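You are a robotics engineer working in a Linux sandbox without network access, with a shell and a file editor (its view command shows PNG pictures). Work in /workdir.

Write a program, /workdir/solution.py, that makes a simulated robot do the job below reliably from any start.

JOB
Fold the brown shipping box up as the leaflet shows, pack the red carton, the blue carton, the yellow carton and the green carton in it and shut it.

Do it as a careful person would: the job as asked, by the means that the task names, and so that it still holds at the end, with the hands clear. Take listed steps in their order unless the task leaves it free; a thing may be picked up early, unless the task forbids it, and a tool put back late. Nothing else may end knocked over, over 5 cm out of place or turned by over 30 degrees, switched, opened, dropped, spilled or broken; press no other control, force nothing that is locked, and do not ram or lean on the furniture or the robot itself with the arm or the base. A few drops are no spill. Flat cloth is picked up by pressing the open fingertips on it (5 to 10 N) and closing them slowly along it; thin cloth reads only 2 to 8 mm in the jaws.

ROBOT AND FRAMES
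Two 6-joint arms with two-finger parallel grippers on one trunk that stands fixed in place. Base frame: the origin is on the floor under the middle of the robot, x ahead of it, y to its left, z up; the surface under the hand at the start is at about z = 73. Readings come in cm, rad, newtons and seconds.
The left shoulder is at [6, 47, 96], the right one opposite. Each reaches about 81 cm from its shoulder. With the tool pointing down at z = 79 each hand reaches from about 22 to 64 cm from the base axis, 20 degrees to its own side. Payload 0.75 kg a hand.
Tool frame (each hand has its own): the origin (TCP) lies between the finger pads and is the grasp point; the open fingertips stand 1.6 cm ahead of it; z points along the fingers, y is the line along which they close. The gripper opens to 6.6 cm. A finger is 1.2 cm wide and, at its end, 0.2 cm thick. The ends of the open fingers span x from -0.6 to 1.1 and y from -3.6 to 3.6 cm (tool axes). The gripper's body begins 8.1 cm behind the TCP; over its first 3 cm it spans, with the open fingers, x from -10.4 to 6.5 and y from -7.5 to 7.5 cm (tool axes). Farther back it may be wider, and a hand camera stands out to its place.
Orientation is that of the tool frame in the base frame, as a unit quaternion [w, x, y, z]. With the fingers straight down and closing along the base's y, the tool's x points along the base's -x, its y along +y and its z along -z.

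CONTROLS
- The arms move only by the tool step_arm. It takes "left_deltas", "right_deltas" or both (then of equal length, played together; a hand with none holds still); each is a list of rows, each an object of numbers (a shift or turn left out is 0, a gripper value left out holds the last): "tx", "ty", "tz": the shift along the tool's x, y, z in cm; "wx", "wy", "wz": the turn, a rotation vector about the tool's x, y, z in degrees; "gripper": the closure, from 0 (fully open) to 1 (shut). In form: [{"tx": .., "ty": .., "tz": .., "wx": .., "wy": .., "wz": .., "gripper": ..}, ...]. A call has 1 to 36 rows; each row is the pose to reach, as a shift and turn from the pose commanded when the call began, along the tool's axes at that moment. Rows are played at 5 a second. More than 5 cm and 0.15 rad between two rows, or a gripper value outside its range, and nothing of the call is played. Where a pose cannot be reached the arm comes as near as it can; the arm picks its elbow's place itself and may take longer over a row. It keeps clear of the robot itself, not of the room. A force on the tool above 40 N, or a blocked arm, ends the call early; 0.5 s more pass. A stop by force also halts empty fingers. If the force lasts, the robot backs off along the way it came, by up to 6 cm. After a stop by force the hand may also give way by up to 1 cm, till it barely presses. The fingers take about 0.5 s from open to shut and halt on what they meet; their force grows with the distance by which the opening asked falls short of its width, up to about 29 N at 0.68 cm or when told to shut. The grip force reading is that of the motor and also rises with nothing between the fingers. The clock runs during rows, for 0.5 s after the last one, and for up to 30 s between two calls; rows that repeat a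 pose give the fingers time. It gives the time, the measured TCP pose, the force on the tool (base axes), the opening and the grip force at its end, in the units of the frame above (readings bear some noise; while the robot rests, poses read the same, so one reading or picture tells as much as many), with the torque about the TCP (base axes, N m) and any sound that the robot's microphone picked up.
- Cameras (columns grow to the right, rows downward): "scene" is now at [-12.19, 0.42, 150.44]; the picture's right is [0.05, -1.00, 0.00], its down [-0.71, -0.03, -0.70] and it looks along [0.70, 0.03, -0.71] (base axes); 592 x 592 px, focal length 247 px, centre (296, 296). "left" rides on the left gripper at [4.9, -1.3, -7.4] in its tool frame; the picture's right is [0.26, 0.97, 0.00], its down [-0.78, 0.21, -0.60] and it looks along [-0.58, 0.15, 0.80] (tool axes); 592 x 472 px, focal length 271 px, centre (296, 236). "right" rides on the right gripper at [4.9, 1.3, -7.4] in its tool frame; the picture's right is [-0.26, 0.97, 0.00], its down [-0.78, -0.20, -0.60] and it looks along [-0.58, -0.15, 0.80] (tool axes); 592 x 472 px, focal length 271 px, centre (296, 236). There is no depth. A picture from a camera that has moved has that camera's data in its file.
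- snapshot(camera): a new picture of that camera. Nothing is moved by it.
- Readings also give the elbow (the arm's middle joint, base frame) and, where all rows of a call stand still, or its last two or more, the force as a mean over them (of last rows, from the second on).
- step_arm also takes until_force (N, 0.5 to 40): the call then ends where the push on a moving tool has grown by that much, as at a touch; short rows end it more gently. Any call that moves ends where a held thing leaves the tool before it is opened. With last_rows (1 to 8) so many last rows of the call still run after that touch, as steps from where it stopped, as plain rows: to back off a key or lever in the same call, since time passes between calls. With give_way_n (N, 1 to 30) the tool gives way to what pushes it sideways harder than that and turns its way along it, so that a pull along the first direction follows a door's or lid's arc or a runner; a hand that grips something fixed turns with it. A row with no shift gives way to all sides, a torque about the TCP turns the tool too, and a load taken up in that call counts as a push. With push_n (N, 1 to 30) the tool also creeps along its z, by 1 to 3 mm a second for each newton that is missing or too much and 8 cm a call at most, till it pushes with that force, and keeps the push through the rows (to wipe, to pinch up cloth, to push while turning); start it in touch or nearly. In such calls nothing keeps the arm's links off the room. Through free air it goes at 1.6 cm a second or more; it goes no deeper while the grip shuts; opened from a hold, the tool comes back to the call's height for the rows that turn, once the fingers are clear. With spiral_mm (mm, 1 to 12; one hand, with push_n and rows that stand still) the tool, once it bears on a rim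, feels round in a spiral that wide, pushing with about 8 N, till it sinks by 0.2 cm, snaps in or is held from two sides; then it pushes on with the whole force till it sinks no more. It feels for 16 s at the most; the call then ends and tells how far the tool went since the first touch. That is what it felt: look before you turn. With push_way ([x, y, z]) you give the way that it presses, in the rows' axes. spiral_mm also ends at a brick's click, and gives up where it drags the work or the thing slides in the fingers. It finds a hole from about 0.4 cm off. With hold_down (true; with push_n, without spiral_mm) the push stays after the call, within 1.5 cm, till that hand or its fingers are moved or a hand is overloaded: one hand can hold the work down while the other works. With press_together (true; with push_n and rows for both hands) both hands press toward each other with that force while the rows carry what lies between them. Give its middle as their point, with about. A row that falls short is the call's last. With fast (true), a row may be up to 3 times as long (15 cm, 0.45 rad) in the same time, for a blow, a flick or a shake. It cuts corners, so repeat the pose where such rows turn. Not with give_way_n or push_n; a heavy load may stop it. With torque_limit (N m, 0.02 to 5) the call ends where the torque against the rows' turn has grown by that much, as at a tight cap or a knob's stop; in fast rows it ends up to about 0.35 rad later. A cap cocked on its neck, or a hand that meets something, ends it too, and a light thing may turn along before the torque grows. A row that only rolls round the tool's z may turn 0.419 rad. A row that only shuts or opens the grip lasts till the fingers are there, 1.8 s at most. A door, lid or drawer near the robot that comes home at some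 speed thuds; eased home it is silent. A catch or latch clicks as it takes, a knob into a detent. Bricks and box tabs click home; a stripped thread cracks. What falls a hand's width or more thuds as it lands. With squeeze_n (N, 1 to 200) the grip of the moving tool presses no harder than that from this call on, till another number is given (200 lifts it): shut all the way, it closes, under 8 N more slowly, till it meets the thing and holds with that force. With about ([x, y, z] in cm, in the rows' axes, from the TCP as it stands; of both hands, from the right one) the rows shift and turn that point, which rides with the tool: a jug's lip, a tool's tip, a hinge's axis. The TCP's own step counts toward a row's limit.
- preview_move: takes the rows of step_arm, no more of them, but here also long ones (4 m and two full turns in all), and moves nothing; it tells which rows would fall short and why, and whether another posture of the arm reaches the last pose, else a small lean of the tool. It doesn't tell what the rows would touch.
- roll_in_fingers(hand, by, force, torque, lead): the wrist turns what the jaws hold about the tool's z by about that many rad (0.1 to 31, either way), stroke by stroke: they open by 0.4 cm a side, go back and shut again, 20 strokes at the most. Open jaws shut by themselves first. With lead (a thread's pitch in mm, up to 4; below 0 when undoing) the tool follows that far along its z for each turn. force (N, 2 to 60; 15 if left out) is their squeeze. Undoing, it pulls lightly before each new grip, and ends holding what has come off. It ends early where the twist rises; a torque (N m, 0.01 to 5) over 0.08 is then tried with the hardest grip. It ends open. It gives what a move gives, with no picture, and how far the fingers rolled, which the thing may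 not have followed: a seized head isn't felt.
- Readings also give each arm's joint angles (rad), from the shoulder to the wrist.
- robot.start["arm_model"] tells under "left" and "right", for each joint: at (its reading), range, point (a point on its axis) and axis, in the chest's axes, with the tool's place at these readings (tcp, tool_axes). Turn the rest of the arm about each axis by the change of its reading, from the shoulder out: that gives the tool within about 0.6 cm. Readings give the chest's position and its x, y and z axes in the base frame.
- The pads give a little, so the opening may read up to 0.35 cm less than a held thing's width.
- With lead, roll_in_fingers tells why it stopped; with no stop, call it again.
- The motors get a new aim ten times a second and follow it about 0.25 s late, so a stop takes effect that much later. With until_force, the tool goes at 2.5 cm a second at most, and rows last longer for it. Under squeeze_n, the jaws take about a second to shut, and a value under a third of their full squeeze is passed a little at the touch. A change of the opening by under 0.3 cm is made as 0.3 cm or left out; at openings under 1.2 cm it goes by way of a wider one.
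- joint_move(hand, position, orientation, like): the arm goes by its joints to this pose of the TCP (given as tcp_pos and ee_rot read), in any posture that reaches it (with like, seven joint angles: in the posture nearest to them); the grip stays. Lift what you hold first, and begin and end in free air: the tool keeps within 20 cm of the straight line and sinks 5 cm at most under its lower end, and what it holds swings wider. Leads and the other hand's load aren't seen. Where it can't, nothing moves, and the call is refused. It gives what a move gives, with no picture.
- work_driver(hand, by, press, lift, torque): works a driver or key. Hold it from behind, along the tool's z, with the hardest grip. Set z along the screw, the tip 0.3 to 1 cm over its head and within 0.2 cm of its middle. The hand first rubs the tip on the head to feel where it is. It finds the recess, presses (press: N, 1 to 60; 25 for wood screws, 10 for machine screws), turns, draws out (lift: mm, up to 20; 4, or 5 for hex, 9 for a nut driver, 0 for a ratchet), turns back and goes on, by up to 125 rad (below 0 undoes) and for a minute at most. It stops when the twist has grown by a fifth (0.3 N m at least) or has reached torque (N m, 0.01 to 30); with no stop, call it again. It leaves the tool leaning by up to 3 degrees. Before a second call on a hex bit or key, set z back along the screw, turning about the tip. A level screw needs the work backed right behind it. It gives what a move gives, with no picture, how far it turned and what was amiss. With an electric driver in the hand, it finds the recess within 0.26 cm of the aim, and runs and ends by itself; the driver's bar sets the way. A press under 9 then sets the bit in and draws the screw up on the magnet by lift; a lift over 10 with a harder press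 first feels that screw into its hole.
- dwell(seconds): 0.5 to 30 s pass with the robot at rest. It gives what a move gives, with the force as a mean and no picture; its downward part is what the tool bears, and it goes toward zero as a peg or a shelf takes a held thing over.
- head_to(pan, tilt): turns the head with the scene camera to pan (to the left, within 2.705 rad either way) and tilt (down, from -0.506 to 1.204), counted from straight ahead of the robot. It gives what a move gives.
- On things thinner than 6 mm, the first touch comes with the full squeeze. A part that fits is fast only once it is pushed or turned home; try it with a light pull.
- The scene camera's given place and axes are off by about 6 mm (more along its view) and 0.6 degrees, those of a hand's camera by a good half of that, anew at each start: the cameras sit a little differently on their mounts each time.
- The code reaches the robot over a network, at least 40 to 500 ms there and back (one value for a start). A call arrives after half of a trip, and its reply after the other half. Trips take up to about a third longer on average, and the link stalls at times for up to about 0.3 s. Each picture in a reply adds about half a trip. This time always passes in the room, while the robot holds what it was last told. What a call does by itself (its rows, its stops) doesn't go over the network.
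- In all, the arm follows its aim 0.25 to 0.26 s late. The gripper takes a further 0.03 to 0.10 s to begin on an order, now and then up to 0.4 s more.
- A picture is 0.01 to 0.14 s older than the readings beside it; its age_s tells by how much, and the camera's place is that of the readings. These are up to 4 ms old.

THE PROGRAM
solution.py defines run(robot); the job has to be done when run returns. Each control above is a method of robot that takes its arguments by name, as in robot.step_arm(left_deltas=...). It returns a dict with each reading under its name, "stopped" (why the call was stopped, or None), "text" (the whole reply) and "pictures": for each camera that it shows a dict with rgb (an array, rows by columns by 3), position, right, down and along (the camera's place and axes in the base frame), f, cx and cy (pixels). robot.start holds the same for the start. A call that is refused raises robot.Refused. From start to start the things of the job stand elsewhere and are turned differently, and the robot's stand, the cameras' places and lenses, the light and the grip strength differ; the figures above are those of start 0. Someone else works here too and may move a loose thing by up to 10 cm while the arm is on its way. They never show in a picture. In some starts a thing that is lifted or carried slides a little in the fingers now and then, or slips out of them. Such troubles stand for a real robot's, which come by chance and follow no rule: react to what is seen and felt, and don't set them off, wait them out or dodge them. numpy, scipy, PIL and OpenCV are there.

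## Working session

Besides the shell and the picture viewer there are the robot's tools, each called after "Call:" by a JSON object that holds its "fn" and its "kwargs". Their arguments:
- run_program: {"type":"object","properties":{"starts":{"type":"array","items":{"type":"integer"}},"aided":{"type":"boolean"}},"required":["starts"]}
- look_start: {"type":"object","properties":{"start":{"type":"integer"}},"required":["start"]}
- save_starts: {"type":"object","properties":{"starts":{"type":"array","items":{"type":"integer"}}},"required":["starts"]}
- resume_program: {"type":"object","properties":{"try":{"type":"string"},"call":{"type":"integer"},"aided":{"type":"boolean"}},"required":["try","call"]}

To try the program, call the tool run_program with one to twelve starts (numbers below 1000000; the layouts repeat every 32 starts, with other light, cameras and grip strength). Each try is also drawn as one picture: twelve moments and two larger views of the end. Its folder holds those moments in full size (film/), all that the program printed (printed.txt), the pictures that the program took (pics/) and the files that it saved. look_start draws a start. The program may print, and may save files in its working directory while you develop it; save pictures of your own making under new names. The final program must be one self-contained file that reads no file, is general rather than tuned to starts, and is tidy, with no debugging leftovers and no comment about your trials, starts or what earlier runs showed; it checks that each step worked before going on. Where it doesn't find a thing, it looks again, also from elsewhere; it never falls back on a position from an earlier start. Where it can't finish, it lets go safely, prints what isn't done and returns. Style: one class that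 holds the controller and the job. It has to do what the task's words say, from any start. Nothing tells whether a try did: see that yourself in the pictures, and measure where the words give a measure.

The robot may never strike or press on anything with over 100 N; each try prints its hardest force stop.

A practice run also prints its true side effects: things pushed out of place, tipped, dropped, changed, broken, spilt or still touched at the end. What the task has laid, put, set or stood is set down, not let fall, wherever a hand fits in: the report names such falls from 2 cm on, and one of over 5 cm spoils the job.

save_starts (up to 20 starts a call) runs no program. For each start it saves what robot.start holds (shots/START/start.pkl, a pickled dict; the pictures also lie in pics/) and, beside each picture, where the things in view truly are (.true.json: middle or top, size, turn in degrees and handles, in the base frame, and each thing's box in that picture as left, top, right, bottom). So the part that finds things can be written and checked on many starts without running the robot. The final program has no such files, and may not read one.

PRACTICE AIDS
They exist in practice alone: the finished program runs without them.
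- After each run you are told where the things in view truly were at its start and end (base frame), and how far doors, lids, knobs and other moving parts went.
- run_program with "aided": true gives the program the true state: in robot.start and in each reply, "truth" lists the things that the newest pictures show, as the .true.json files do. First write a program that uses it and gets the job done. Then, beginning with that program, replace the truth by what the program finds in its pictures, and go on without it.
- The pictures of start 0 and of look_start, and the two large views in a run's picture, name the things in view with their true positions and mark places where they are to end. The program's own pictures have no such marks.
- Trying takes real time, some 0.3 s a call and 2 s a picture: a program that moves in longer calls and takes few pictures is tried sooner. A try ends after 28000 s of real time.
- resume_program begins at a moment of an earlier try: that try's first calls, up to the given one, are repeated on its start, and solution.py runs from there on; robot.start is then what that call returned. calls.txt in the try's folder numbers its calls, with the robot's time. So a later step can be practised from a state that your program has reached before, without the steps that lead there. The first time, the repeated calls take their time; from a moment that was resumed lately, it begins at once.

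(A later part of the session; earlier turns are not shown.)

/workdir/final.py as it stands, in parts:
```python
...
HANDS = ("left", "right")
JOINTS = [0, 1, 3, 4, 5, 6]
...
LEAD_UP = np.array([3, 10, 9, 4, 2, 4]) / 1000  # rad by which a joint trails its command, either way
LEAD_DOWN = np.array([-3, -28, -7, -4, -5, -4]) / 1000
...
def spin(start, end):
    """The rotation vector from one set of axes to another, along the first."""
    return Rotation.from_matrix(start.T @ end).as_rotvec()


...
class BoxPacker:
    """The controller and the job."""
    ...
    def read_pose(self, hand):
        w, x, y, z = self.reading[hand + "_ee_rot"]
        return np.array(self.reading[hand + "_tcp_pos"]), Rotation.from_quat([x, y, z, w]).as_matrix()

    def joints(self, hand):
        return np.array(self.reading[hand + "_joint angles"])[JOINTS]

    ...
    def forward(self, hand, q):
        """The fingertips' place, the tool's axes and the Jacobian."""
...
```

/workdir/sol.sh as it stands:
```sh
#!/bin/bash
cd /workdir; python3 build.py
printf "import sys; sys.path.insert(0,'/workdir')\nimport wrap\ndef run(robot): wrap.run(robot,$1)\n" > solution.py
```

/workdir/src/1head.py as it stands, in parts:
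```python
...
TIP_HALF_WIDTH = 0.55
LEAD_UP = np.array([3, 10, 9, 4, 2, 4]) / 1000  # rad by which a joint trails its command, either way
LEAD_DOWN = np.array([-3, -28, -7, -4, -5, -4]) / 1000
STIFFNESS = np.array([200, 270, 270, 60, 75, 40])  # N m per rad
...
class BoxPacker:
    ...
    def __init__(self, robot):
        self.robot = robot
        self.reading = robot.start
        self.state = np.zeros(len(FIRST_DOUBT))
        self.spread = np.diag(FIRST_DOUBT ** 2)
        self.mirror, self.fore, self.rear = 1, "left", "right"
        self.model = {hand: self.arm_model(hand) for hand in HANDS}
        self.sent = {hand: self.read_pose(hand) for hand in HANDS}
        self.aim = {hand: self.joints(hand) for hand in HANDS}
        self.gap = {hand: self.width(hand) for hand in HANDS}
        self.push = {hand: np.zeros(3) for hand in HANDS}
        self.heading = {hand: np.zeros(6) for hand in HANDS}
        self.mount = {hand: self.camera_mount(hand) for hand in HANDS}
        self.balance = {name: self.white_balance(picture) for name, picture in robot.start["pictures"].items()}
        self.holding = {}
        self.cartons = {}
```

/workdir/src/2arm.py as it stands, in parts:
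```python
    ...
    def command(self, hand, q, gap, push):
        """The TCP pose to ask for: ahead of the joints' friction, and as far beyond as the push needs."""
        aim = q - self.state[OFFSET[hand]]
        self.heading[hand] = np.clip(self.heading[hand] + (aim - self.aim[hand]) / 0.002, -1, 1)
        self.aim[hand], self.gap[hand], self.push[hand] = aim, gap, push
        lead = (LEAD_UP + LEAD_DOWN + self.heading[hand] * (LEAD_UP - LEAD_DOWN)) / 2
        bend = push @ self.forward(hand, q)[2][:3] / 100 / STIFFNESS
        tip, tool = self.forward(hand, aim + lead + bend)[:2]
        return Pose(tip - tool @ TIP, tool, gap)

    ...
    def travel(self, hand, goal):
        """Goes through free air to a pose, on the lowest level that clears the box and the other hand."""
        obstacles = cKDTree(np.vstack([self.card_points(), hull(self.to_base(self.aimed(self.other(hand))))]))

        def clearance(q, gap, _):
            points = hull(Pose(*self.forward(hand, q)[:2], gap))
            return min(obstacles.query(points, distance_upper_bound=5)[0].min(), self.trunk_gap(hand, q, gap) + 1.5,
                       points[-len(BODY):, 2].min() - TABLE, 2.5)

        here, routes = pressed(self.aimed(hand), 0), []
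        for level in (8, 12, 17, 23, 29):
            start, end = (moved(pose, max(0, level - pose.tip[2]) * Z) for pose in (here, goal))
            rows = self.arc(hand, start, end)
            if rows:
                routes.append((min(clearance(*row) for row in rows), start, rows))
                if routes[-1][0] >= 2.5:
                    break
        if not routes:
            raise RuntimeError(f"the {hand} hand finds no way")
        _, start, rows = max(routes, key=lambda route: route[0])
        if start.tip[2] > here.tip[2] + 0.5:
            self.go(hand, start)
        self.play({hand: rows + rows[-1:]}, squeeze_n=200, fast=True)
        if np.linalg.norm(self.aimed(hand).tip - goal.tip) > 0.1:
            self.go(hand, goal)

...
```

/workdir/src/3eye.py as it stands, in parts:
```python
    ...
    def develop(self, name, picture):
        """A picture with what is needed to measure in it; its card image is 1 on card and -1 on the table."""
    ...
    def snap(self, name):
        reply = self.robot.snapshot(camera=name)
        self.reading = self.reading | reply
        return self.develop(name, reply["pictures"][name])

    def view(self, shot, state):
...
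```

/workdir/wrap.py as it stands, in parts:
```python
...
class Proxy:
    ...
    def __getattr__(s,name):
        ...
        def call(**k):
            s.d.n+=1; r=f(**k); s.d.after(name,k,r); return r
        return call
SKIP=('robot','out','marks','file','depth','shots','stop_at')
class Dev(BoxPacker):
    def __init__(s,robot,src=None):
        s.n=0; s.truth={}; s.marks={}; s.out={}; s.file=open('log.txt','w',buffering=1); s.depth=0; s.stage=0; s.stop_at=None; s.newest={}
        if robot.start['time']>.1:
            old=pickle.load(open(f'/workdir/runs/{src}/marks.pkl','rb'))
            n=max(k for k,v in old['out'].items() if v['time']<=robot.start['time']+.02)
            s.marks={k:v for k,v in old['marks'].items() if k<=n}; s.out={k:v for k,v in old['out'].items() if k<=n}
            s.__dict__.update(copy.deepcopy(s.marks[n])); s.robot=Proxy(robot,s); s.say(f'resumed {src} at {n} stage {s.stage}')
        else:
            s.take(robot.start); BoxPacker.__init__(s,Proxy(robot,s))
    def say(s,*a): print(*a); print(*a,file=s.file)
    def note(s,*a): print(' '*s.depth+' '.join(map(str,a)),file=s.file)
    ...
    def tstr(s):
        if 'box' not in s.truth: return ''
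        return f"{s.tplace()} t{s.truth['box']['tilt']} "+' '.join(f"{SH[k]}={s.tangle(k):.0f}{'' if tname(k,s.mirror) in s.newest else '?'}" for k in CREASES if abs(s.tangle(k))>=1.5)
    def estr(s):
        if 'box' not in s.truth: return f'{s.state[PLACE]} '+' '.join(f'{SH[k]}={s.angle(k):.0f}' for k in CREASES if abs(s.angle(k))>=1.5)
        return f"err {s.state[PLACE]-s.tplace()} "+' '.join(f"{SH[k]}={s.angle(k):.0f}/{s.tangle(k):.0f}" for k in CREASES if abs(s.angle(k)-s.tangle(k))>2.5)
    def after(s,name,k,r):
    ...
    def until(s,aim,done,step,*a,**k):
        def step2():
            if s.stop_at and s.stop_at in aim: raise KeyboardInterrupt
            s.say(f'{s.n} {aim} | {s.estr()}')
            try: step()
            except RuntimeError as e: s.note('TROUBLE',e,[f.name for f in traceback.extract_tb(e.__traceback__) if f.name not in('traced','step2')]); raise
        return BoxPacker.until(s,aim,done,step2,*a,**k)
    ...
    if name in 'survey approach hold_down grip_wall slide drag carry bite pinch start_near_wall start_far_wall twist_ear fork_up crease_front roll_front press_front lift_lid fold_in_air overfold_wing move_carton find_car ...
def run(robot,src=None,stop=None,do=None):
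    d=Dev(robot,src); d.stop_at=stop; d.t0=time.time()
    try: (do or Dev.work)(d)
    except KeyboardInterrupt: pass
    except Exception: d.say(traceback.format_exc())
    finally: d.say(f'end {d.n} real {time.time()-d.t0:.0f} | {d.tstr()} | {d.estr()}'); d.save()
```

```bash
cd /workdir && cat > a1.py <<'E'
import pickle,sys,numpy as np
from final import *
np.set_printoptions(precision=1,suppress=True,linewidth=200)
def load(run):
    D=pickle.load(open(f'runs/{run}/marks.pkl','rb')); return D['marks'],D['out']
def ctrl(m):
    d=BoxPacker.__new__(BoxPacker); d.__dict__.update(m); return d
if __name__=='__main__':
  for run in sys.argv[1:]:
    M,O=load(run)
    for h in HANDS:
        print(run,h)
        for n in sorted(O):
            if O[n]['name']!='step_arm' or n not in M or n-1 not in M: continue
            d=ctrl(M[n])
            if np.allclose(M[n-1]['aim'][h],d.aim[h]) or d.push[h].any(): continue
            lead=(LEAD_UP+LEAD_DOWN+d.heading[h]*(LEAD_UP-LEAD_DOWN))/2
            q=np.array(O[n]['reading'][h+'_joint angles'])[JOINTS]
            tip,tool,J=d.forward(h,q)
            print(n,d.heading[h],(d.aim[h]+lead-q)*1000,'err',(d.aim[h]-q)*1000,'arm',J[2,1:5].round(0),q[1:3])
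E
python3 a1.py 074_start0 074_start7; grep -n "slip" core.py | head -20
```

```text
074_start0 left
2 [-0.5  1.  -1.   1.  -1.   1. ] [ -0.7  16.1 -19.6  -1.9   3.2   8. ] err [  0.9   6.1 -12.6  -5.9   8.2   4. ] arm [-55. -35.   6.  -5.] [0.5 1.1]
4 [ 1. -1.  1. -1. -1. -1.] [  1.9 -27.2   5.2   2.8  -2.6  -7.3] err [-1.1  0.8 -3.8  6.8  2.4 -3.3] arm [-55. -37.  -3.  -7.] [0.4 1.2]
6 [-1.  1.  1.  1. -1.  1.] [ 1.4 11.6  4.9 -5.1 -6.  10.5] err [ 4.4  1.6 -4.1 -9.1 -1.   6.5] arm [-53. -33.   8.  -3.] [0.5 1.4]
8 [ 1. -1.  1. -1. -1. -1.] [  1.2 -24.3   4.4   0.1  -2.2  -3.6] err [-1.8  3.7 -4.6  4.1  2.8  0.4] arm [-50. -35.   2.  -6.] [0.3 1.5]
10 [-1.  1. -1.  1.  1.  1.] [  0.2  11.5 -11.1  -1.8   2.9  10.8] err [ 3.2  1.5 -4.1 -5.8  0.9  6.8] arm [-53. -28.  16.   3.] [0.8 0.9]
12 [ 1. -1.  1. -1. -1. -1.] [  2.2 -27.9   0.6   5.1   1.8 -12.9] err [-0.8  0.1 -8.4  9.1  6.8 -8.9] arm [-49. -30. -11.   1.] [0.5 1.4]
14 [-1. -1.  1.  1. -1.  1.] [  0.1 -13.3   0.3  -5.4   8.8   9.4] err [ 3.1 14.7 -8.7 -9.4 13.8  5.4] arm [-28. -28.   1.  -1.] [-0.2  2.2]
29 [-1.  1. -1.  1.  1.  1.] [  2.7  12.2 -14.9  -5.6   8.4   9.2] err [ 5.7  2.2 -7.9 -9.6  6.4  5.2] arm [-39. -23.   4.   7.] [0.4 1.4]
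31 [ 1. -1.  1. -1. -1. -1.] [  4.6 -12.6   3.6  -7.6   2.6   1.8] err [ 1.6 15.4 -5.4 -3.6  7.6  5.8] arm [-28. -28.   1.  -1.] [-0.2  2.2]
074_start0 right
1 [-1.  -1.   1.   0.6 -1.  -1. ] [  2.8 -11.    7.9  -7.6  -2.9   6.4] err [ 5.8 17.  -1.1 -9.9  2.1 10.4] arm [-28. -27.  -0.  -0.] [-0.2  2.2]
15 [ 1.  1. -1.  1.  1.  1.] [  2.1  13.4 -10.7   5.5   2.4   2.2] err [-0.9  3.4 -3.7  1.5  0.4 -1.8] arm [-47. -28.   8.   2.] [0.5 1.1]
17 [ 1. -1.  1. -1. -1. -1.] [ -1.1 -23.2   4.9   1.8  -7.6  -2.1] err [-4.1  4.8 -4.1  5.8 -2.6  1.9] arm [-46. -32.  -9.  -1.] [0.3 1.5]
19 [-1. -1.  1.  1. -1.  1.] [ -1.4 -15.6  10.7   0.5 -11.    3.1] err [ 1.6 12.4  1.7 -3.5 -6.  -0.9] arm [-42. -34.   1.  -8.] [0.1 2.1]
21 [ 1. -1. -1. -1.  1. -1.] [  2.4 -16.1  -7.3   0.3   1.   -5. ] err [-0.6 11.9 -0.3  4.3 -1.  -1. ] arm [-38. -32.  -4.  -4.] [-0.  2.]
23 [-1.  1. -1.  1.  1.  1.] [-3.3 11.7 -4.6  3.5 -0.3  2.9] err [-0.3  1.7  2.4 -0.5 -2.3 -1.1] arm [-43. -20.  13.   9.] [0.7 1.3]
25 [ 1.  1.  1. -1. -1. -1.] [  4.2   6.9   9.8  -1.5 -10.9   0.6] err [ 1.2 -3.1  0.8  2.5 -5.9  4.6] arm [-46. -23. -11.   7.] [0.7 1.1]
27 [-1. -1.  1.  1. -1. -1.] [ -6.5 -13.6   7.9  -2.8   0.2  -1.4] err [-3.5 14.4 -1.1 -6.8  5.2  2.6] arm [-28. -28.  -1.  -1.] [-0.2  2.2]
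32 [-1.  1. -1.  1.  1.  1.] [ 1.8  5.2 -1.  -8.2 -3.5  8.7] err [  4.8  -4.8   6.  -12.2  -5.5   4.7] arm [-38. -24.   4.   5.] [0.3 1.5]
34 [ 1. -1.  1. -1. -1. -1.] [  1.5 -13.6   9.9  -3.8  -6.8   0.6] err [-1.5 14.4  0.9  0.2 -1.8  4.6] arm [-28. -28.  -1.  -0.] [-0.2  2.2]
36 [-1.  1. -1.  1.  1.  1.] [  6.7   8.1  -8.8 -11.6   1.2  13.8] err [  9.7  -1.9  -1.8 -15.6  -0.8   9.8] arm [-35. -23.   3.   7.] [0.2 1.6]
38 [ 1.  1. -1. -1. -1.  1.] [  0.8   7.5 -12.8 -16.2  -5.5   4.8] err [ -2.2  -2.5  -5.8 -12.2  -0.5   0.8] arm [-57. -30.  -0.  -0.] [0.9 0.9]
40 [ 1. -1.  1. -1. -1. -1.] [  1.3 -42.8  11.8 -16.2  -9.7   0. ] err [ -1.7 -14.8   2.8 -12.2  -4.7   4. ] arm [-56. -29.  -0.  -0.] [0.9 0.9]
41 [ 1.  1.  1. -1. -1. -1.] [  0.3   3.   14.  -15.  -11.7   1.9] err [ -2.7  -7.    5.  -11.1  -6.7   5.9] arm [-56. -28.  -0.  -0.] [1. 1.]
43 [ 1. -1. -1. -1.  1. -1.] [ -1.7 -38.7  -7.5 -15.1   3.5   4. ] err [ -4.7 -10.7  -0.5 -11.2   1.5   7.9] arm [-56. -28.  -0.  -0.] [1. 1.]
44 [-1.  -1.   1.  -0.9 -1.  -1. ] [ -3.4 -34.   11.7 -21.6  -8.4   9.2] err [ -0.4  -6.    2.7 -18.   -3.4  13.2] arm [-46. -24.  -0.  -0.] [0.6 1.6]
45 [-1.   1.   0.8 -0.9 -1.  -1. ] [ -3.4   5.9   8.4 -19.4  -8.4   5.1] err [ -0.4  -4.1   0.7 -15.9  -3.4   9.1] arm [-46. -22.  -0.  -0.] [0.7 1.6]
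47 [-1.  -1.  -1.  -1.   1.  -0.9] [  1.6 -32.8 -10.9 -21.9   4.   16.9] err [  4.6  -4.8  -3.9 -18.1   2.   20.4] arm [-46. -26.  -0.  -0.] [0.5 1.6]
49 [ 1. -1.  1. -1.  1. -1.] [  5.5 -15.6   9.9  -9.8   5.2  -1.4] err [ 2.5 12.4  0.9 -5.8  3.2  2.6] arm [-28. -28.  -1.  -1.] [-0.2  2.2]
51 [-1.  1. -1.  1.  1.  1.] [  2.7   9.1  -6.8 -11.6   0.2  10.8] err [  5.7  -0.9   0.2 -15.6  -1.8   6.8] arm [-35. -23.   3.   7.] [0.2 1.5]
53 [ 1.  1.  1. -1. -1.  1.] [  7.   16.2  10.7 -17.9  -6.7  18.9] err [  4.    6.2   1.7 -13.9  -1.7  14.9] arm [-34. -23.  -0.  -1.] [0.2 2.1]
55 [ 0.1  0.6  1.  -1.  -1.  -1. ] [  0.3   7.2   9.9 -15.9  -7.1   6.6] err [  0.1   5.3   0.9 -11.9  -2.1  10.6] arm [-34. -23.  -0.  -1.] [0.2 2.1]
56 [ 0.1  1.   1.  -0.8 -1.  -1. ] [ -0.7  16.7  11.7 -14.6 -12.3  13. ] err [ -0.9   6.7   2.7 -11.5  -7.3  17. ] arm [-34. -16.  -0.  -1.] [0.4 2.2]
58 [ 0.1 -1.  -0.7 -0.9  1.  -0.9] [ -0.7 -27.3  -0.9 -19.2   6.   18.8] err [ -0.9   0.7   3.4 -15.7   4.   22.3] arm [-34. -19.  -0.  -1.] [0.3 2.2]
59 [-1.  -1.   1.  -0.8 -1.  -1. ] [ -1.6 -18.3  12.2 -27.9  -9.5  28.9] err [  1.4   9.7   3.2 -24.6  -4.5  32.9] arm [-30. -17.   0.  -1.] [0.2 2.3]
60 [-1.   1.   0.8 -0.7 -1.  -1. ] [ -3.6  17.   10.1 -23.  -17.3  14.5] err [ -0.6   7.    2.6 -20.3 -12.3  18.5] arm [-30. -14.   0.  -0.] [0.4 2.3]
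62 [-1.  -1.  -1.  -1.   1.  -0.6] [  0.4 -23.1  -4.7 -26.9   2.1  25.8] err [  3.4   4.9   2.3 -22.9   0.1  28.3] arm [-30. -22.  -0.  -0.] [0.1 2.3]
64 [ 1. -1. -1. -1.  1. -1.] [  8.5 -10.6 -10.1  -7.8   7.2   3.6] err [ 5.5 17.4 -3.1 -3.8  5.2  7.6] arm [-28. -28.  -1.  -1.] [-0.2  2.2]
074_start7 left
1 [-1. -1.  1. -1. -1. -1.] [ -0.2 -12.9   3.5  -7.8  -3.7   1.6] err [ 2.8 15.1 -5.5 -3.8  1.3  5.6] arm [-28. -27.  -0.  -0.] [-0.2  2.2]
15 [ 1.  1. -1.  1.  1.  1.] [  3.8   9.9 -10.2  -1.4   2.6   6. ] err [ 0.8 -0.1 -3.2 -5.4  0.6  2. ] arm [-53. -29.   8.   0.] [0.7 0.7]
17 [ 1. -1.  1. -1. -1. -1.] [  3.5 -33.5  13.7  -3.9  -7.3  -3.8] err [ 0.5 -5.5  4.7  0.1 -2.3  0.2] arm [-51. -31. -10.  -0.] [0.5 1.1]
19 [-1. -1.  1.  1. -1.  1.] [ -2.  -17.1   6.   -3.6  -6.8   3.9] err [ 1.  10.9 -3.  -7.6 -1.8 -0.1] arm [-43. -36.  -0. -12.] [0.  2.2]
21 [ 1.  1. -1. -1.  1. -1.] [  1.5  15.1  -9.2   1.6   2.8 -10.2] err [-1.5  5.1 -2.2  5.6  0.8 -6.2] arm [-43. -32.  -6.  -3.] [0.2 1.8]
23 [-1.  1. -1.  1.  1.  1.] [-1.6 11.  -8.5 -4.   2.1  5.3] err [ 1.4  1.  -1.5 -8.   0.1  1.3] arm [-46. -23.  14.   8.] [0.7 1.3]
25 [ 1. -1.  1. -1. -1. -1.] [  0.5 -27.2  10.8  -5.2 -11.6  -1. ] err [-2.5  0.8  1.8 -1.2 -6.6  3. ] arm [-51. -35. -10.  -3.] [0.4 1.6]
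27 [-1. -1.  1.  1.  1.  1.] [  0.5 -14.7   6.3  -6.4   6.2  13. ] err [  3.5  13.3  -2.7 -10.4   4.2   9. ] arm [-28. -28.  -2.  -0.] [-0.2  2.2]
29 [-1.  1. -1.  1.  1.  1.] [ 1.4  8.6 -8.8 -8.9  2.6 10.4] err [  4.4  -1.4  -1.8 -12.9   0.6   6.4] arm [-38. -25.   4.   4.] [0.2 1.6]
31 [ 1. -1.  1. -1. -1. -1.] [  7.5 -13.7   4.3 -14.4   1.2   3. ] err [  4.5  14.3  -4.7 -10.4   6.2   7. ] arm [-28. -28.  -2.  -0.] [-0.2  2.2]
51 [-1.  1. -1.  1.  1.  1.] [  2.8   9.4 -13.6 -10.3   4.4  12. ] err [  5.8  -0.6  -6.6 -14.3   2.4   8. ] arm [-34. -23.   3.   6.] [0.2 1.6]
53 [ 1.   0.4  1.  -1.  -1.  -1. ] [  1.1   9.1   6.5 -11.7  -2.4  -3.2] err [-1.9 10.1 -2.5 -7.7  2.6  0.8] arm [-31. -22.  -1.  -1.] [0.1 2.2]
55 [ 1.  -0.2  1.  -1.  -1.   1. ] [  5.4  -4.3   5.3 -11.8   1.1  13.6] err [ 2.4  8.8 -3.7 -7.8  6.1  9.6] arm [-31. -22.  -1.  -1.] [0.1 2.2]
56 [ 1.  1.  1. -1. -1.  1.] [-3.6 21.7  4.8 -1.4 -3.3 -4.6] err [-6.6 11.7 -4.2  2.6  1.7 -8.6] arm [-31. -15.  -1.  -1.] [0.4 2.3]
58 [ 1.  -1.  -0.7 -0.9  1.   0.8] [  0.4 -21.2  -5.4 -16.5   8.   15.4] err [ -2.6   6.8  -0.6 -13.1   6.   12. ] arm [-31. -18.  -1.  -1.] [0.3 2.3]
59 [-1.   1.  -1.  -0.6  1.  -1. ] [ -5.7  13.4 -18.3 -26.8  12.7  15.9] err [ -2.7   3.4 -11.3 -24.5  10.7  19.9] arm [-40. -21.  -1.  -1.] [0.5 1.9]
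60 [-1.   1.   0.5 -0.6 -1.  -0.9] [ -3.7  17.7  -3.4 -18.1  -2.6   6.3] err [ -0.7   7.7  -8.3 -15.6   2.4  10.1] arm [-40. -20.  -1.  -1.] [0.5 1.9]
62 [-1.  -1.  -1.  -0.5  1.  -1. ] [  1.3 -28.8 -13.5 -24.4  11.1  17.7] err [  4.3  -0.8  -6.5 -22.4   9.1  21.7] arm [-40. -25.  -1.  -1.] [0.3 1.9]
64 [ 1.  -1.   1.  -0.5  1.   1. ] [ 4.5 -9.7  3.3 -9.4  6.2  7. ] err [ 1.5 18.3 -5.7 -7.4  4.2  3. ] arm [-28. -28.  -2.  -0.] [-0.2  2.2]
074_start7 right
2 [-1.  1. -1.  1. -1.  1.] [-1.8  7.1 -5.2  3.3 -6.2  5. ] err [ 1.2 -2.9  1.8 -0.7 -1.2  1. ] arm [-52. -33.   8.  -3.] [0.5 1.1]
4 [ 1. -1.  1. -1. -1. -1.] [  4.6 -31.9  12.6  -3.3 -10.4  -0.7] err [ 1.6 -3.9  3.6  0.7 -5.4  3.3] arm [-53. -37.  -2.  -7.] [0.4 1.4]
6 [-1.  1. -1.  1.  1.  1.] [-1.9  8.1 -2.7  3.5 -4.1 -1.1] err [ 1.1 -1.9  4.3 -0.5 -6.1 -5.1] arm [-53. -31.   8.  -1.] [0.6 1.2]
8 [ 1. -1.  1. -1. -1. -1.] [  3.6 -32.1   9.8  -6.3  -7.    1.2] err [ 0.6 -4.1  0.8 -2.3 -2.   5.2] arm [-51. -34.   3.  -4.] [0.4 1.4]
10 [-1.  1. -1.  1.  1.  1.] [-1.7  7.7 -4.8 -1.4  4.2  2.3] err [ 1.3 -2.3  2.2 -5.4  2.2 -1.7] arm [-53. -25.  14.   4.] [1.  0.6]
12 [ 1. -1.  1. -1. -1. -1.] [  2.5 -28.6  13.6  -5.  -13.6  -3.2] err [-0.5 -0.6  4.6 -1.  -8.6  0.8] arm [-47. -31. -11.  -0.] [0.4 1.7]
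14 [-1. -1.  1.  1.  1.  1.] [ -1.5 -15.5   8.4  -5.    5.2   8.3] err [ 1.5 12.5 -0.6 -9.   3.2  4.3] arm [-28. -27.  -0.   0.] [-0.2  2.2]
32 [-1.  1. -1.  1.  1.  1.] [  0.5  13.7 -16.7  -4.6  11.7   8.3] err [ 3.5  3.7 -9.7 -8.6  9.7  4.3] arm [-38. -22.   1.   8.] [0.4 1.4]
34 [ 1. -1.  1. -1. -1. -1.] [  6.4 -14.1   6.7  -8.4  -0.9  -0.8] err [ 3.4 13.9 -2.3 -4.4  4.1  3.2] arm [-28. -27.  -0.   0.] [-0.2  2.2]
36 [-1.  1. -1. -1.  1.  1.] [  2.4  14.5 -16.1  -9.3  10.2   4.8] err [ 5.4  4.5 -9.1 -5.3  8.2  0.8] arm [-35. -21.  -1.   8.] [0.3 1.5]
38 [ 1.  1. -1. -1. -1. -1.] [  5.    5.3  -0.2 -15.5 -10.9   2.7] err [  2.   -4.7   6.8 -11.5  -5.9   6.7] arm [-64. -38.  -4.  -8.] [0.9 1. ]
40 [ 1.   1.  -1.  -0.8  0.9 -1. ] [  4.4   9.4  -7.1 -11.2  -0.3   2.3] err [ 1.4 -0.6 -0.1 -8.1 -2.1  6.3] arm [-64. -38.  -4.  -8.] [0.9 1. ]
41 [ 1.  1. -1. -1. -1.  1.] [  1.4   3.7  -3.7 -17.7 -11.3   9.7] err [ -1.6  -6.3   3.3 -13.7  -6.3   5.7] arm [-64. -36.  -3.  -8.] [1. 1.]
43 [ 1. -1.  1.  1.  1. -1.] [  1.4 -39.8   4.4  -5.9   9.2  -4.6] err [ -1.6 -11.8  -4.6  -9.9   7.2  -0.6] arm [-64. -36.  -3.  -8.] [1. 1.]
44 [-1. -1.  1. -1. -1.  1.] [ -1.7 -31.6  16.1 -33.1 -11.4  24.7] err [  1.3  -3.6   7.1 -29.1  -6.4  20.7] arm [-47. -28.  -2.  -6.] [0.5 2. ]
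45 [-1.  1. -1. -1. -1.  1.] [ -1.7  12.4  -2.7 -53.2 -10.6  42.7] err [  1.3   2.4   4.3 -49.2  -5.6  38.7] arm [-47. -26.  -2.  -5.] [0.6 2. ]
47 [-1. -1. -1.  1.  1. -1.] [ -0.7 -29.6  -6.8 -15.3   6.   10.1] err [  2.3  -1.6   0.2 -19.3   4.   14.1] arm [-47. -31.  -3.  -8.] [0.3 2. ]
49 [ 1. -1.  1.  1.  1.  1.] [  7.4 -16.1   9.7  -0.4   2.1  13.2] err [ 4.4 11.9  0.7 -4.4  0.1  9.2] arm [-28. -27.  -0.   0.] [-0.2  2.2]
76:        self.slip = {h: np.zeros(6) for h in HANDS}
232:                self.slip[h] = np.clip(self.slip[h] + (q - self.aim[h]) / 0.002, -1, 1)
234:                ahead = (LEAD_UP + LEAD_DOWN) / 2 + lead * self.slip[h] * (LEAD_UP - LEAD_DOWN) / 2
```

```bash
cd /workdir && cat > a2.py <<'E'
from a1 import *
np.set_printoptions(precision=2,suppress=True,linewidth=200)
for run in sys.argv[1:]:
    M,O=load(run); d=ctrl(M[max(M)])
    for h in HANDS:
        E=[]
        for n in O:
            d.reading=O[n]['reading']
            if h+'_tcp_pos' not in d.reading: continue
            tip,tool,_=d.forward(h,d.joints(h)); p,R=d.read_pose(h)
            E.append([*(p+R@TIP-tip),*np.degrees(spin(tool,R)),d.reading[h+'_joint angles'][2]])
        E=np.array(E); print(run,h,E.mean(0),E.std(0),abs(E).max(0))
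    print(d.state[:12]*57.3,np.sqrt(np.diag(d.spread))[:12]*57.3); print(d.state[12:30]); print(O[3]['reading'].keys())
E
python3 a2.py 074_start0 074_start7
```

```text
074_start0 left [-0.   -0.    0.   -0.03  0.    0.04  0.  ] [0.02 0.02 0.02 0.06 0.05 0.06 0.  ] [0.07 0.06 0.05 0.14 0.12 0.13 0.  ]
074_start0 right [-0.02 -0.    0.    0.02 -0.01 -0.    0.  ] [0.02 0.03 0.03 0.07 0.06 0.07 0.  ] [0.07 0.08 0.08 0.16 0.16 0.16 0.  ]
[ 1.72  0.4   0.34 -4.83  0.84 -3.92 -0.38  0.44 -0.8   3.26  1.54 -1.85] [0.11 0.19 0.31 0.07 0.15 0.27 0.12 0.16 0.24 0.08 0.14 0.24]
[-0.01 -0.44  0.5  -0.    0.   -0.   -0.07 -0.25  0.36 -0.   -0.   -0.   -0.15 -0.05  0.86  0.01 -0.   -0.01]
dict_keys(['stopped', 'taken'])
074_start7 left [-0.01 -0.01  0.01 -0.02 -0.02 -0.03  0.  ] [0.03 0.03 0.03 0.07 0.07 0.05 0.  ] [0.09 0.07 0.08 0.15 0.2  0.13 0.  ]
074_start7 right [-0.01  0.02  0.01  0.01 -0.02 -0.01  0.  ] [0.03 0.02 0.03 0.06 0.06 0.09 0.  ] [0.08 0.06 0.13 0.12 0.13 0.18 0.  ]
[-2.33  0.5  -0.84  5.76  1.21 -0.08  0.38  0.39  0.03 -0.37 -0.97  3.93] [0.11 0.16 0.24 0.07 0.11 0.25 0.12 0.16 0.26 0.08 0.12 0.27]
[ 0.05  0.07 -0.62  0.    0.   -0.    0.15  0.12 -0.92  0.    0.    0.   -0.32 -0.2   1.74  0.   -0.01 -0.01]
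dict_keys(['stopped', 'taken'])
```

```bash
cd /workdir && python3 - <<'E'
s=open('src/1head.py').read()
s=s.replace('LEAD_UP = np.array([3, 10, 9, 4, 2, 4])','LEAD_UP = np.array([3, 11, 9, 4, 3, 4])').replace('LEAD_DOWN = np.array([-3, -28, -7, -4, -5, -4])','LEAD_DOWN = np.array([-3, -30, -9, -4, -7, -4])')
s=s.replace('''        self.mount = {hand''','''        self.sag = {hand: np.zeros(6) for hand in HANDS}
        self.mount = {hand''')
open('src/1head.py','w').write(s)
s=open('src/2arm.py').read()
s=s.replace("lead = (LEAD_UP + LEAD_DOWN + self.heading[hand] * (LEAD_UP - LEAD_DOWN)) / 2","lead = self.sag[hand] + (LEAD_UP + LEAD_DOWN + self.heading[hand] * (LEAD_UP - LEAD_DOWN)) / 2")
s=s.replace('''squeeze_n=200, fast=True)
''','''squeeze_n=200, fast=True)
        self.sag[hand] = np.clip(self.sag[hand] + self.aim[hand] - self.joints(hand), -0.03, 0.03)
''')
open('src/2arm.py','w').write(s)
s=open('src/3eye.py').read()
s=s.replace('''        reply = self.robot.snapshot(camera=name)
        self.reading = self.reading | reply
        return self.develop(name, reply["pictures"][name])
''','''        return self.develop(name, self.robot.snapshot(camera=name)["pictures"][name])
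''')
open('src/3eye.py','w').write(s)
s=open('wrap.py').read()
s=s.replace("s.d.n+=1; r=f(**k); s.d.after(name,k,r); return r","""if time.time()-s.d.t0>s.d.budget: raise KeyboardInterrupt
            s.d.n+=1; t=time.time(); r=f(**k); s.d.spent[name]=s.d.spent.get(name,0)+np.array([1,time.time()-t]); s.d.after(name,k,r); return r""")
s=s.replace("'stop_at')","'stop_at','t0','budget','spent','troubles')")
s=s.replace("def run(robot,src=None,stop=None,do=None):","def run(robot,src=None,stop=None,do=None,budget=3000,troubles=99):")
s=s.replace("d.t0=time.time()","d.t0=time.time(); d.budget=budget; d.spent={}; d.troubles=troubles")
s=s.replace("real {time.time()-d.t0:.0f} | {d.tstr()} | {d.estr()}'","real {time.time()-d.t0:.0f} cpu {time.process_time():.0f} {d.spent} | {d.tstr()} | {d.estr()}'")
s=s.replace("""if f.name not in('traced','step2')]); raise""","""if f.name not in('traced','step2')]); s.troubles-=1; s.say('TROUBLE',e); raise (e if s.troubles>0 else KeyboardInterrupt)""")
s=s.replace("s.__dict__.update(copy.deepcopy(s.marks[n]));","s.sag={h:np.zeros(6) for h in HANDS}; s.__dict__.update(copy.deepcopy(s.marks[n]));")
s=s.replace("""            s.say(f'{s.n} {aim} | {s.estr()}')""","""            s.note(f'@@ {s.n} {aim} | {s.estr()}')""")
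open('wrap.py','w').write(s)
E
./sol.sh "stop='folding the ears in',budget=900,troubles=3"
```

```text
(no output)
```

Call:
{"fn": "run_program", "kwargs": {"starts": [0,7,25], "aided": true}}

```text
start 0: the program ran to its end; ended at 659 s after 304 calls; force stops 1, the hardest at 40 N; side effects: spares parcel right side is still touched; spares parcel left side is still touched; picture: runs/075_start0/film.png
truly, at the start (base frame, cm): brown shipping box middle [43.1, 3.1, 73.1], turned 161.0 degrees; red carton middle [51.0, 33.5, 74.2], turned -124.0 degrees; brown shipping box inside top [43.1, 3.0, 73.3], turned 161.0 degrees; blue carton middle [40.9, 43.4, 74.2], turned 110.0 degrees; yellow carton middle [37.6, -35.3, 73.9], turned 110.0 degrees; green carton middle [61.9, -40.6, 74.1], turned -74.0 degrees; brown shipping box lid middle [36.3, -16.4, 73.1], turned to 0.0 degrees (shut 90.0, open 0.0); brown shipping box back wall middle [39.6, -6.9, 73.1], turned to -0.0 degrees (shut 90.0, open 0.0); brown shipping box left lid wing middle [46.6, -20.3, 73.1], turned to 0.0 degrees (shut 90.0, open 0.0); brown shipping box right front ear middle [35.3, 17.2, 73.1], turned to -0.0 degrees (shut 90.0, open 0.0); brown shipping box lid flap middle [33.1, -25.4, 73.1], turned to 0.0 degrees (shut 90.0, open 0.0); brown shipping box left back ear middle [51.0, -10.8, 73.1], turned to 0.0 degrees (shut 90.0, open 0.0); brown shipping box right lid wing middle [25.8, -13.0, 73.1], turned to 0.0 degrees (shut 90.0, open 0.0); brown shipping box wall top middle [47.5, 15.7, 73.1], turned to -0.0 degrees (shut 90.0, open 0.0); brown shipping box front wall middle [46.6, 13.1, 73.1], turned to -0.0 degrees (shut 90.0, open 0.0); brown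 shipping box inner wall middle [48.4, 18.2, 73.1], turned to -0.0 degrees (shut 90.0, open 0.0)
truly, at the end (base frame, cm): brown shipping box middle [39.2, 6.7, 73.1], turned -180.0 degrees; red carton middle [51.0, 33.5, 74.2], turned -124.0 degrees; brown shipping box inside top [39.2, 6.5, 73.3], turned -180.0 degrees; blue carton middle [40.9, 43.4, 74.2], turned 110.0 degrees; yellow carton middle [35.8, -44.4, 73.9], turned 109.0 degrees; brown shipping box left side middle [51.3, 6.8, 73.1], turned to -0.0 degrees (shut 90.0, open 0.0); brown shipping box right back ear middle [29.0, -3.8, 75.5], turned to -12.4 degrees (shut 90.0, open 0.0); brown shipping box right side middle [29.5, 6.7, 75.6], turned to 89.5 degrees (shut 90.0, open 0.0); brown shipping box left front ear middle [51.2, 17.5, 73.2], turned to 0.2 degrees (shut 90.0, open 0.0); brown shipping box back wall middle [39.3, -3.9, 73.2], turned to 0.0 degrees (shut 90.0, open 0.0); brown shipping box front wall middle [39.2, 17.3, 73.2], turned to 0.1 degrees (shut 90.0, open 0.0); brown shipping box wall top middle [39.1, 20.0, 73.2], turned to 0.1 degrees (shut 90.0, open 0.0); brown shipping box left back ear middle [51.3, -3.7, 73.2], turned to 0.3 degrees (shut 90.0, open 0.0); brown shipping box right lid wing middle [28.3, -14.3, 73.2], turned to 0.4 degrees (shut 90.0, open 0.0); brown shipping box right front ear middle [28.9, 17.3, 75.5], turned to -12.4 degrees (shut 90.0, open 0.0); brown shipping box inner wall middle [39.1, 22.7, 73.2], turned to 0.0 degrees (shut 90.0, open 0.0)
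truly, parts that move: brown shipping box lid turns from 90 (shut) to 0 (open) degrees: 0 at the start, -0.1 to 0.3 on the way, -0 at the end; brown shipping box back wall turns from 90 (shut) to 0 (open) degrees: -0 at the start, -0.4 to 0.1 on the way, 0 at the end; brown shipping box left lid wing turns from 90 (shut) to 0 (open) degrees: 0 at the start, 0 to 0.5 on the way, 0.4 at the end; brown shipping box right front ear turns from 90 (shut) to 0 (open) degrees: -0 at the start, -30.8 to 0.1 on the way, -12.4 at the end; brown shipping box lid flap turns from 90 (shut) to 0 (open) degrees: 0 at the start, 0 to 0.4 on the way, 0.3 at the end; brown shipping box left back ear turns from 90 (shut) to 0 (open) degrees: 0 at the start, 0 to 0.3 on the way, 0.3 at the end; brown shipping box right lid wing turns from 90 (shut) to 0 (open) degrees: 0 at the start, 0 to 0.4 on the way, 0.4 at the end; brown shipping box wall top turns from 90 (shut) to 0 (open) degrees: -0 at the start, -0 to 0.2 on the way, 0.1 at the end
== 0 finding the box t=0 real 0 | [ 43.1   3.1 161. ] t0 
== 27 making room t=85 real 100 | [ 43.1   3.1 161. ] t0 
== 64 raising the side walls t=155 real 191 | [ 43.1   3.1 161. ] t0 
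TROUBLE stopped in row 2 (left hand): the force on the tool passed its limit at 40 N (the readings are from after the stop); the commanded pose is now the measured one
raising the near wall: stopped in row 2 (left hand): the force on the tool passed its limit at 40 N (the readings are from after the stop); the commanded pose is now the measured one
end 304 real 905 cpu 27 {'step_arm': array([246. , 793.2]), 'snapshot': array([58.  , 86.77])} | [ 39.2   6.7 180. ] t0 nW=90 nfe=-12 nbe=-12 | err [-0.3   0.14  0.05] nW=85/90

start 7: the program ran to its end; ended at 551 s after 286 calls; force stops 2, the hardest at 52 N; side effects: none; picture: runs/075_start7/film.png
truly, at the start (base frame, cm): brown shipping box middle [45.7, -7.8, 73.1], turned 27.0 degrees; red carton middle [31.6, 29.3, 74.2], turned -46.0 degrees; brown shipping box inside top [45.6, -7.7, 73.3], turned 27.0 degrees; blue carton middle [34.7, 38.7, 74.2], turned -82.0 degrees; yellow carton middle [38.9, -38.3, 73.9], turned -171.0 degrees; green carton middle [68.1, -29.0, 74.1], turned 176.0 degrees; brown shipping box left front ear middle [39.9, -22.9, 73.1], turned to -0.0 degrees (shut 90.0, open 0.0); brown shipping box left side middle [34.9, -13.3, 73.1], turned to 0.0 degrees (shut 90.0, open 0.0); brown shipping box lid middle [36.2, 10.5, 73.1], turned to -0.0 degrees (shut 90.0, open 0.0); brown shipping box lid flap middle [31.9, 19.1, 73.1], turned to 0.0 degrees (shut 90.0, open 0.0); brown shipping box left lid wing middle [26.3, 5.8, 73.1], turned to 0.0 degrees (shut 90.0, open 0.0); brown shipping box front wall middle [50.5, -17.2, 73.1], turned to -0.0 degrees (shut 90.0, open 0.0); brown shipping box back wall middle [40.8, 1.6, 73.1], turned to -0.0 degrees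 (shut 90.0, open 0.0); brown shipping box right lid wing middle [45.9, 15.9, 73.1], turned to 0.0 degrees (shut 90.0, open 0.0); brown shipping box wall top middle [51.8, -19.7, 73.1], turned to -0.0 degrees (shut 90.0, open 0.0); brown shipping box inner wall middle [53.0, -22.1, 73.1], turned to 0.0 degrees (shut 90.0, open 0.0)
truly, at the end (base frame, cm): brown shipping box middle [35.1, -6.7, 73.2], turned -1.0 degrees; red carton middle [34.1, 52.1, 74.2], turned -48.0 degrees; brown shipping box inside top [35.1, -6.5, 73.3], turned -1.0 degrees; blue carton middle [34.7, 38.7, 74.2], turned -82.0 degrees; yellow carton middle [38.9, -38.3, 73.9], turned -171.0 degrees; green carton middle [51.6, -36.3, 74.1], turned 176.0 degrees; brown shipping box inner wall middle [34.9, -22.7, 73.2], turned to 0.0 degrees (shut 90.0, open 0.0); brown shipping box lid flap middle [35.6, 23.6, 73.2], turned to 0.2 degrees (shut 90.0, open 0.0); brown shipping box left front ear middle [24.3, -17.1, 75.4], turned to -14.8 degrees (shut 90.0, open 0.0); brown shipping box wall top middle [34.9, -20.0, 73.2], turned to 0.1 degrees (shut 90.0, open 0.0); brown shipping box front wall middle [35.0, -17.2, 73.2], turned to 0.1 degrees (shut 90.0, open 0.0); brown shipping box left lid wing middle [24.4, 14.4, 73.2], turned to 0.4 degrees (shut 90.0, open 0.0); brown shipping box lid middle [35.5, 14.0, 73.1], turned to 0.0 degrees (shut 90.0, open 0.0); brown shipping box right front ear middle [46.4, -17.6, 74.7], turned to 1.0 degrees (shut 90.0, open 0.0); brown shipping box left side middle [25.2, -6.5, 75.5], turned to 82.8 degrees (shut 90.0, open 0.0); brown shipping box right lid wing middle [46.5, 14.1, 73.2], turned to 1.4 degrees (shut 90.0, open 0.0)
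truly, parts that move: brown shipping box left front ear turns from 90 (shut) to 0 (open) degrees: -0 at the start, -35.8 to 0.1 on the way, -14.8 at the end; brown shipping box left side turns from 90 (shut) to 0 (open) degrees: 0 at the start, 0 to 149.5 on the way, 82.8 at the end; brown shipping box lid turns from 90 (shut) to 0 (open) degrees: -0 at the start, -0.1 to 0.1 on the way, 0 at the end; brown shipping box lid flap turns from 90 (shut) to 0 (open) degrees: 0 at the start, 0 to 0.3 on the way, 0.2 at the end; brown shipping box left lid wing turns from 90 (shut) to 0 (open) degrees: 0 at the start, 0 to 0.4 on the way, 0.4 at the end; brown shipping box front wall turns from 90 (shut) to 0 (open) degrees: -0 at the start, -0 to 2.4 on the way, 0.1 at the end; brown shipping box back wall turns from 90 (shut) to 0 (open) degrees: -0 at the start, -1.2 to 7 on the way, -0 at the end; brown shipping box right lid wing turns from 90 (shut) to 0 (open) degrees: 0 at the start, 0 to 1.4 on the way, 1.4 at the end
== 0 finding the box t=0 real 0 | [45.7 -7.8 27. ] t0 
== 27 making room t=83 real 98 | [ 45.7   7.8 153. ] t0 
TROUBLE stopped in row 1 (left hand): the force on the tool passed its limit at 52 N (the readings are from after the stop); the commanded pose is now the measured one
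moving the red carton aside: stopped in row 1 (left hand): the force on the tool passed its limit at 52 N (the readings are from after the stop); the commanded pose is now the measured one
== 84 raising the side walls t=178 real 225 | [ 45.7   7.8 153. ] t0 
TROUBLE stopped in row 2 (right hand): the force on the tool passed its limit at 46 N (the readings are from after the stop); the commanded pose is now the measured one
raising the near wall: stopped in row 2 (right hand): the force on the tool passed its limit at 46 N (the readings are from after the stop); the commanded pose is now the measured one
TROUBLE the left hand has no room
end 286 real 789 cpu 29 {'step_arm': array([229.  , 693.94]), 'snapshot': array([57.  , 68.52])} | [ 35.1   6.7 181. ] t0 nW=83 nfe=-15 nbe=-15? fW=39? | err [ 0.23  0.05 -0.42] fW=45/39

start 25: the program ran to its end; ended at 483 s after 232 calls; force stops 1, the hardest at 48 N; side effects: spares parcel right side is still touched; picture: runs/075_start25/film.png
truly, at the start (base frame, cm): brown shipping box middle [33.3, -10.3, 73.1], turned -167.0 degrees; red carton middle [27.6, 36.7, 74.2], turned 128.0 degrees; brown shipping box inside top [33.4, -10.4, 73.3], turned -167.0 degrees; blue carton middle [40.2, 16.7, 74.2], turned 78.0 degrees; yellow carton middle [27.1, -48.2, 73.9], turned 104.0 degrees; green carton middle [52.6, -44.4, 74.1], turned 17.0 degrees; brown shipping box lid middle [38.1, -30.3, 73.1], turned to 0.0 degrees (shut 90.0, open 0.0); brown shipping box back wall middle [35.8, -20.6, 73.1], turned to -0.0 degrees (shut 90.0, open 0.0); brown shipping box right lid wing middle [27.4, -33.2, 73.1], turned to 0.0 degrees (shut 90.0, open 0.0); brown shipping box right back ear middle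 [24.1, -23.3, 73.1], turned to 0.0 degrees (shut 90.0, open 0.0); brown shipping box lid flap middle [40.3, -39.7, 73.1], turned to 0.0 degrees (shut 90.0, open 0.0); brown shipping box left lid wing middle [48.9, -28.1, 73.1], turned to 0.0 degrees (shut 90.0, open 0.0); brown shipping box left back ear middle [47.5, -17.7, 73.1], turned to 0.0 degrees (shut 90.0, open 0.0); brown shipping box inner wall middle [29.6, 5.3, 73.1], turned to 0.0 degrees (shut 90.0, open 0.0); brown shipping box wall top middle [30.3, 2.7, 73.1], turned to -0.0 degrees (shut 90.0, open 0.0); brown shipping box front wall middle [30.9, 0.0, 73.1], turned to -0.0 degrees (shut 90.0, open 0.0)
truly, at the end (base frame, cm): brown shipping box middle [43.4, 2.3, 73.1], turned 179.0 degrees; red carton middle [27.6, 36.7, 74.2], turned 128.0 degrees; brown shipping box inside top [43.4, 2.2, 73.3], turned 179.0 degrees; blue carton middle [40.3, 33.7, 74.2], turned 78.0 degrees; yellow carton middle [27.1, -48.2, 73.9], turned 104.0 degrees; green carton middle [52.6, -44.4, 74.1], turned 17.0 degrees; brown shipping box right front ear middle [35.4, 13.2, 75.1], turned to -9.9 degrees (shut 90.0, open 0.0); brown shipping box right side middle [35.5, 2.5, 74.7], turned to 138.8 degrees (shut 90.0, open 0.0); brown shipping box front wall middle [43.6, 12.9, 73.2], turned to 0.2 degrees (shut 90.0, open 0.0); brown shipping box wall top middle [43.6, 15.6, 73.2], turned to 0.2 degrees (shut 90.0, open 0.0); brown shipping box inner wall middle [43.7, 18.3, 73.2], turned to 0.0 degrees (shut 90.0, open 0.0); brown shipping box right back ear middle [35.0, -8.0, 75.1], turned to -9.9 degrees (shut 90.0, open 0.0); brown shipping box back wall middle [43.2, -8.2, 73.1], turned to 0.0 degrees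 (shut 90.0, open 0.0); brown shipping box left front ear middle [55.6, 12.8, 73.2], turned to 0.1 degrees (shut 90.0, open 0.0); brown shipping box left side middle [55.4, 2.1, 73.2], turned to 0.2 degrees (shut 90.0, open 0.0); brown shipping box left back ear middle [55.2, -8.4, 73.2], turned to 0.3 degrees (shut 90.0, open 0.0)
truly, parts that move: brown shipping box lid turns from 90 (shut) to 0 (open) degrees: 0 at the start, -0.2 to 0 on the way, 0 at the end; brown shipping box back wall turns from 90 (shut) to 0 (open) degrees: -0 at the start, -0 to 0.2 on the way, 0 at the end; brown shipping box right lid wing turns from 90 (shut) to 0 (open) degrees: 0 at the start, 0 to 0.4 on the way, 0.4 at the end; brown shipping box right back ear turns from 90 (shut) to 0 (open) degrees: 0 at the start, -26.3 to 0.4 on the way, -9.9 at the end; brown shipping box lid flap turns from 90 (shut) to 0 (open) degrees: 0 at the start, 0 to 0.4 on the way, 0.3 at the end; brown shipping box left lid wing turns from 90 (shut) to 0 (open) degrees: 0 at the start, 0 to 0.4 on the way, 0.3 at the end; brown shipping box left back ear turns from 90 (shut) to 0 (open) degrees: 0 at the start, 0 to 0.3 on the way, 0.3 at the end; brown shipping box inner wall turns from 90 (shut) to 0 (open) degrees: 0 at the start, 0 to 0 on the way, 0 at the end
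== 0 finding the box t=0 real 0 | [ 33.3 -10.3 193. ] t0 
== 28 making room t=86 real 103 | [ 33.3 -10.3 193. ] t0 
== 50 raising the side walls t=124 real 155 | [ 33.3 -10.3 193. ] t0 
TROUBLE the box is not where it was
moving the box: the box is not where it was
TROUBLE a pose was out of reach
raising the near wall: a pose was out of reach
TROUBLE stopped in row 2 (left hand): the force on the tool passed its limit at 48 N (the readings are from after the stop); the commanded pose is now the measured one
end 232 real 665 cpu 24 {'step_arm': array([183.  , 580.65]), 'snapshot': array([49.  , 62.01])} | [ 43.3   2.3 179. ] t0 nW=138 nfe=-10 nbe=-10 | err [-0.82  0.69  0.07] nW=83/138 nfe=-0/-10 nbe=1/-10
```

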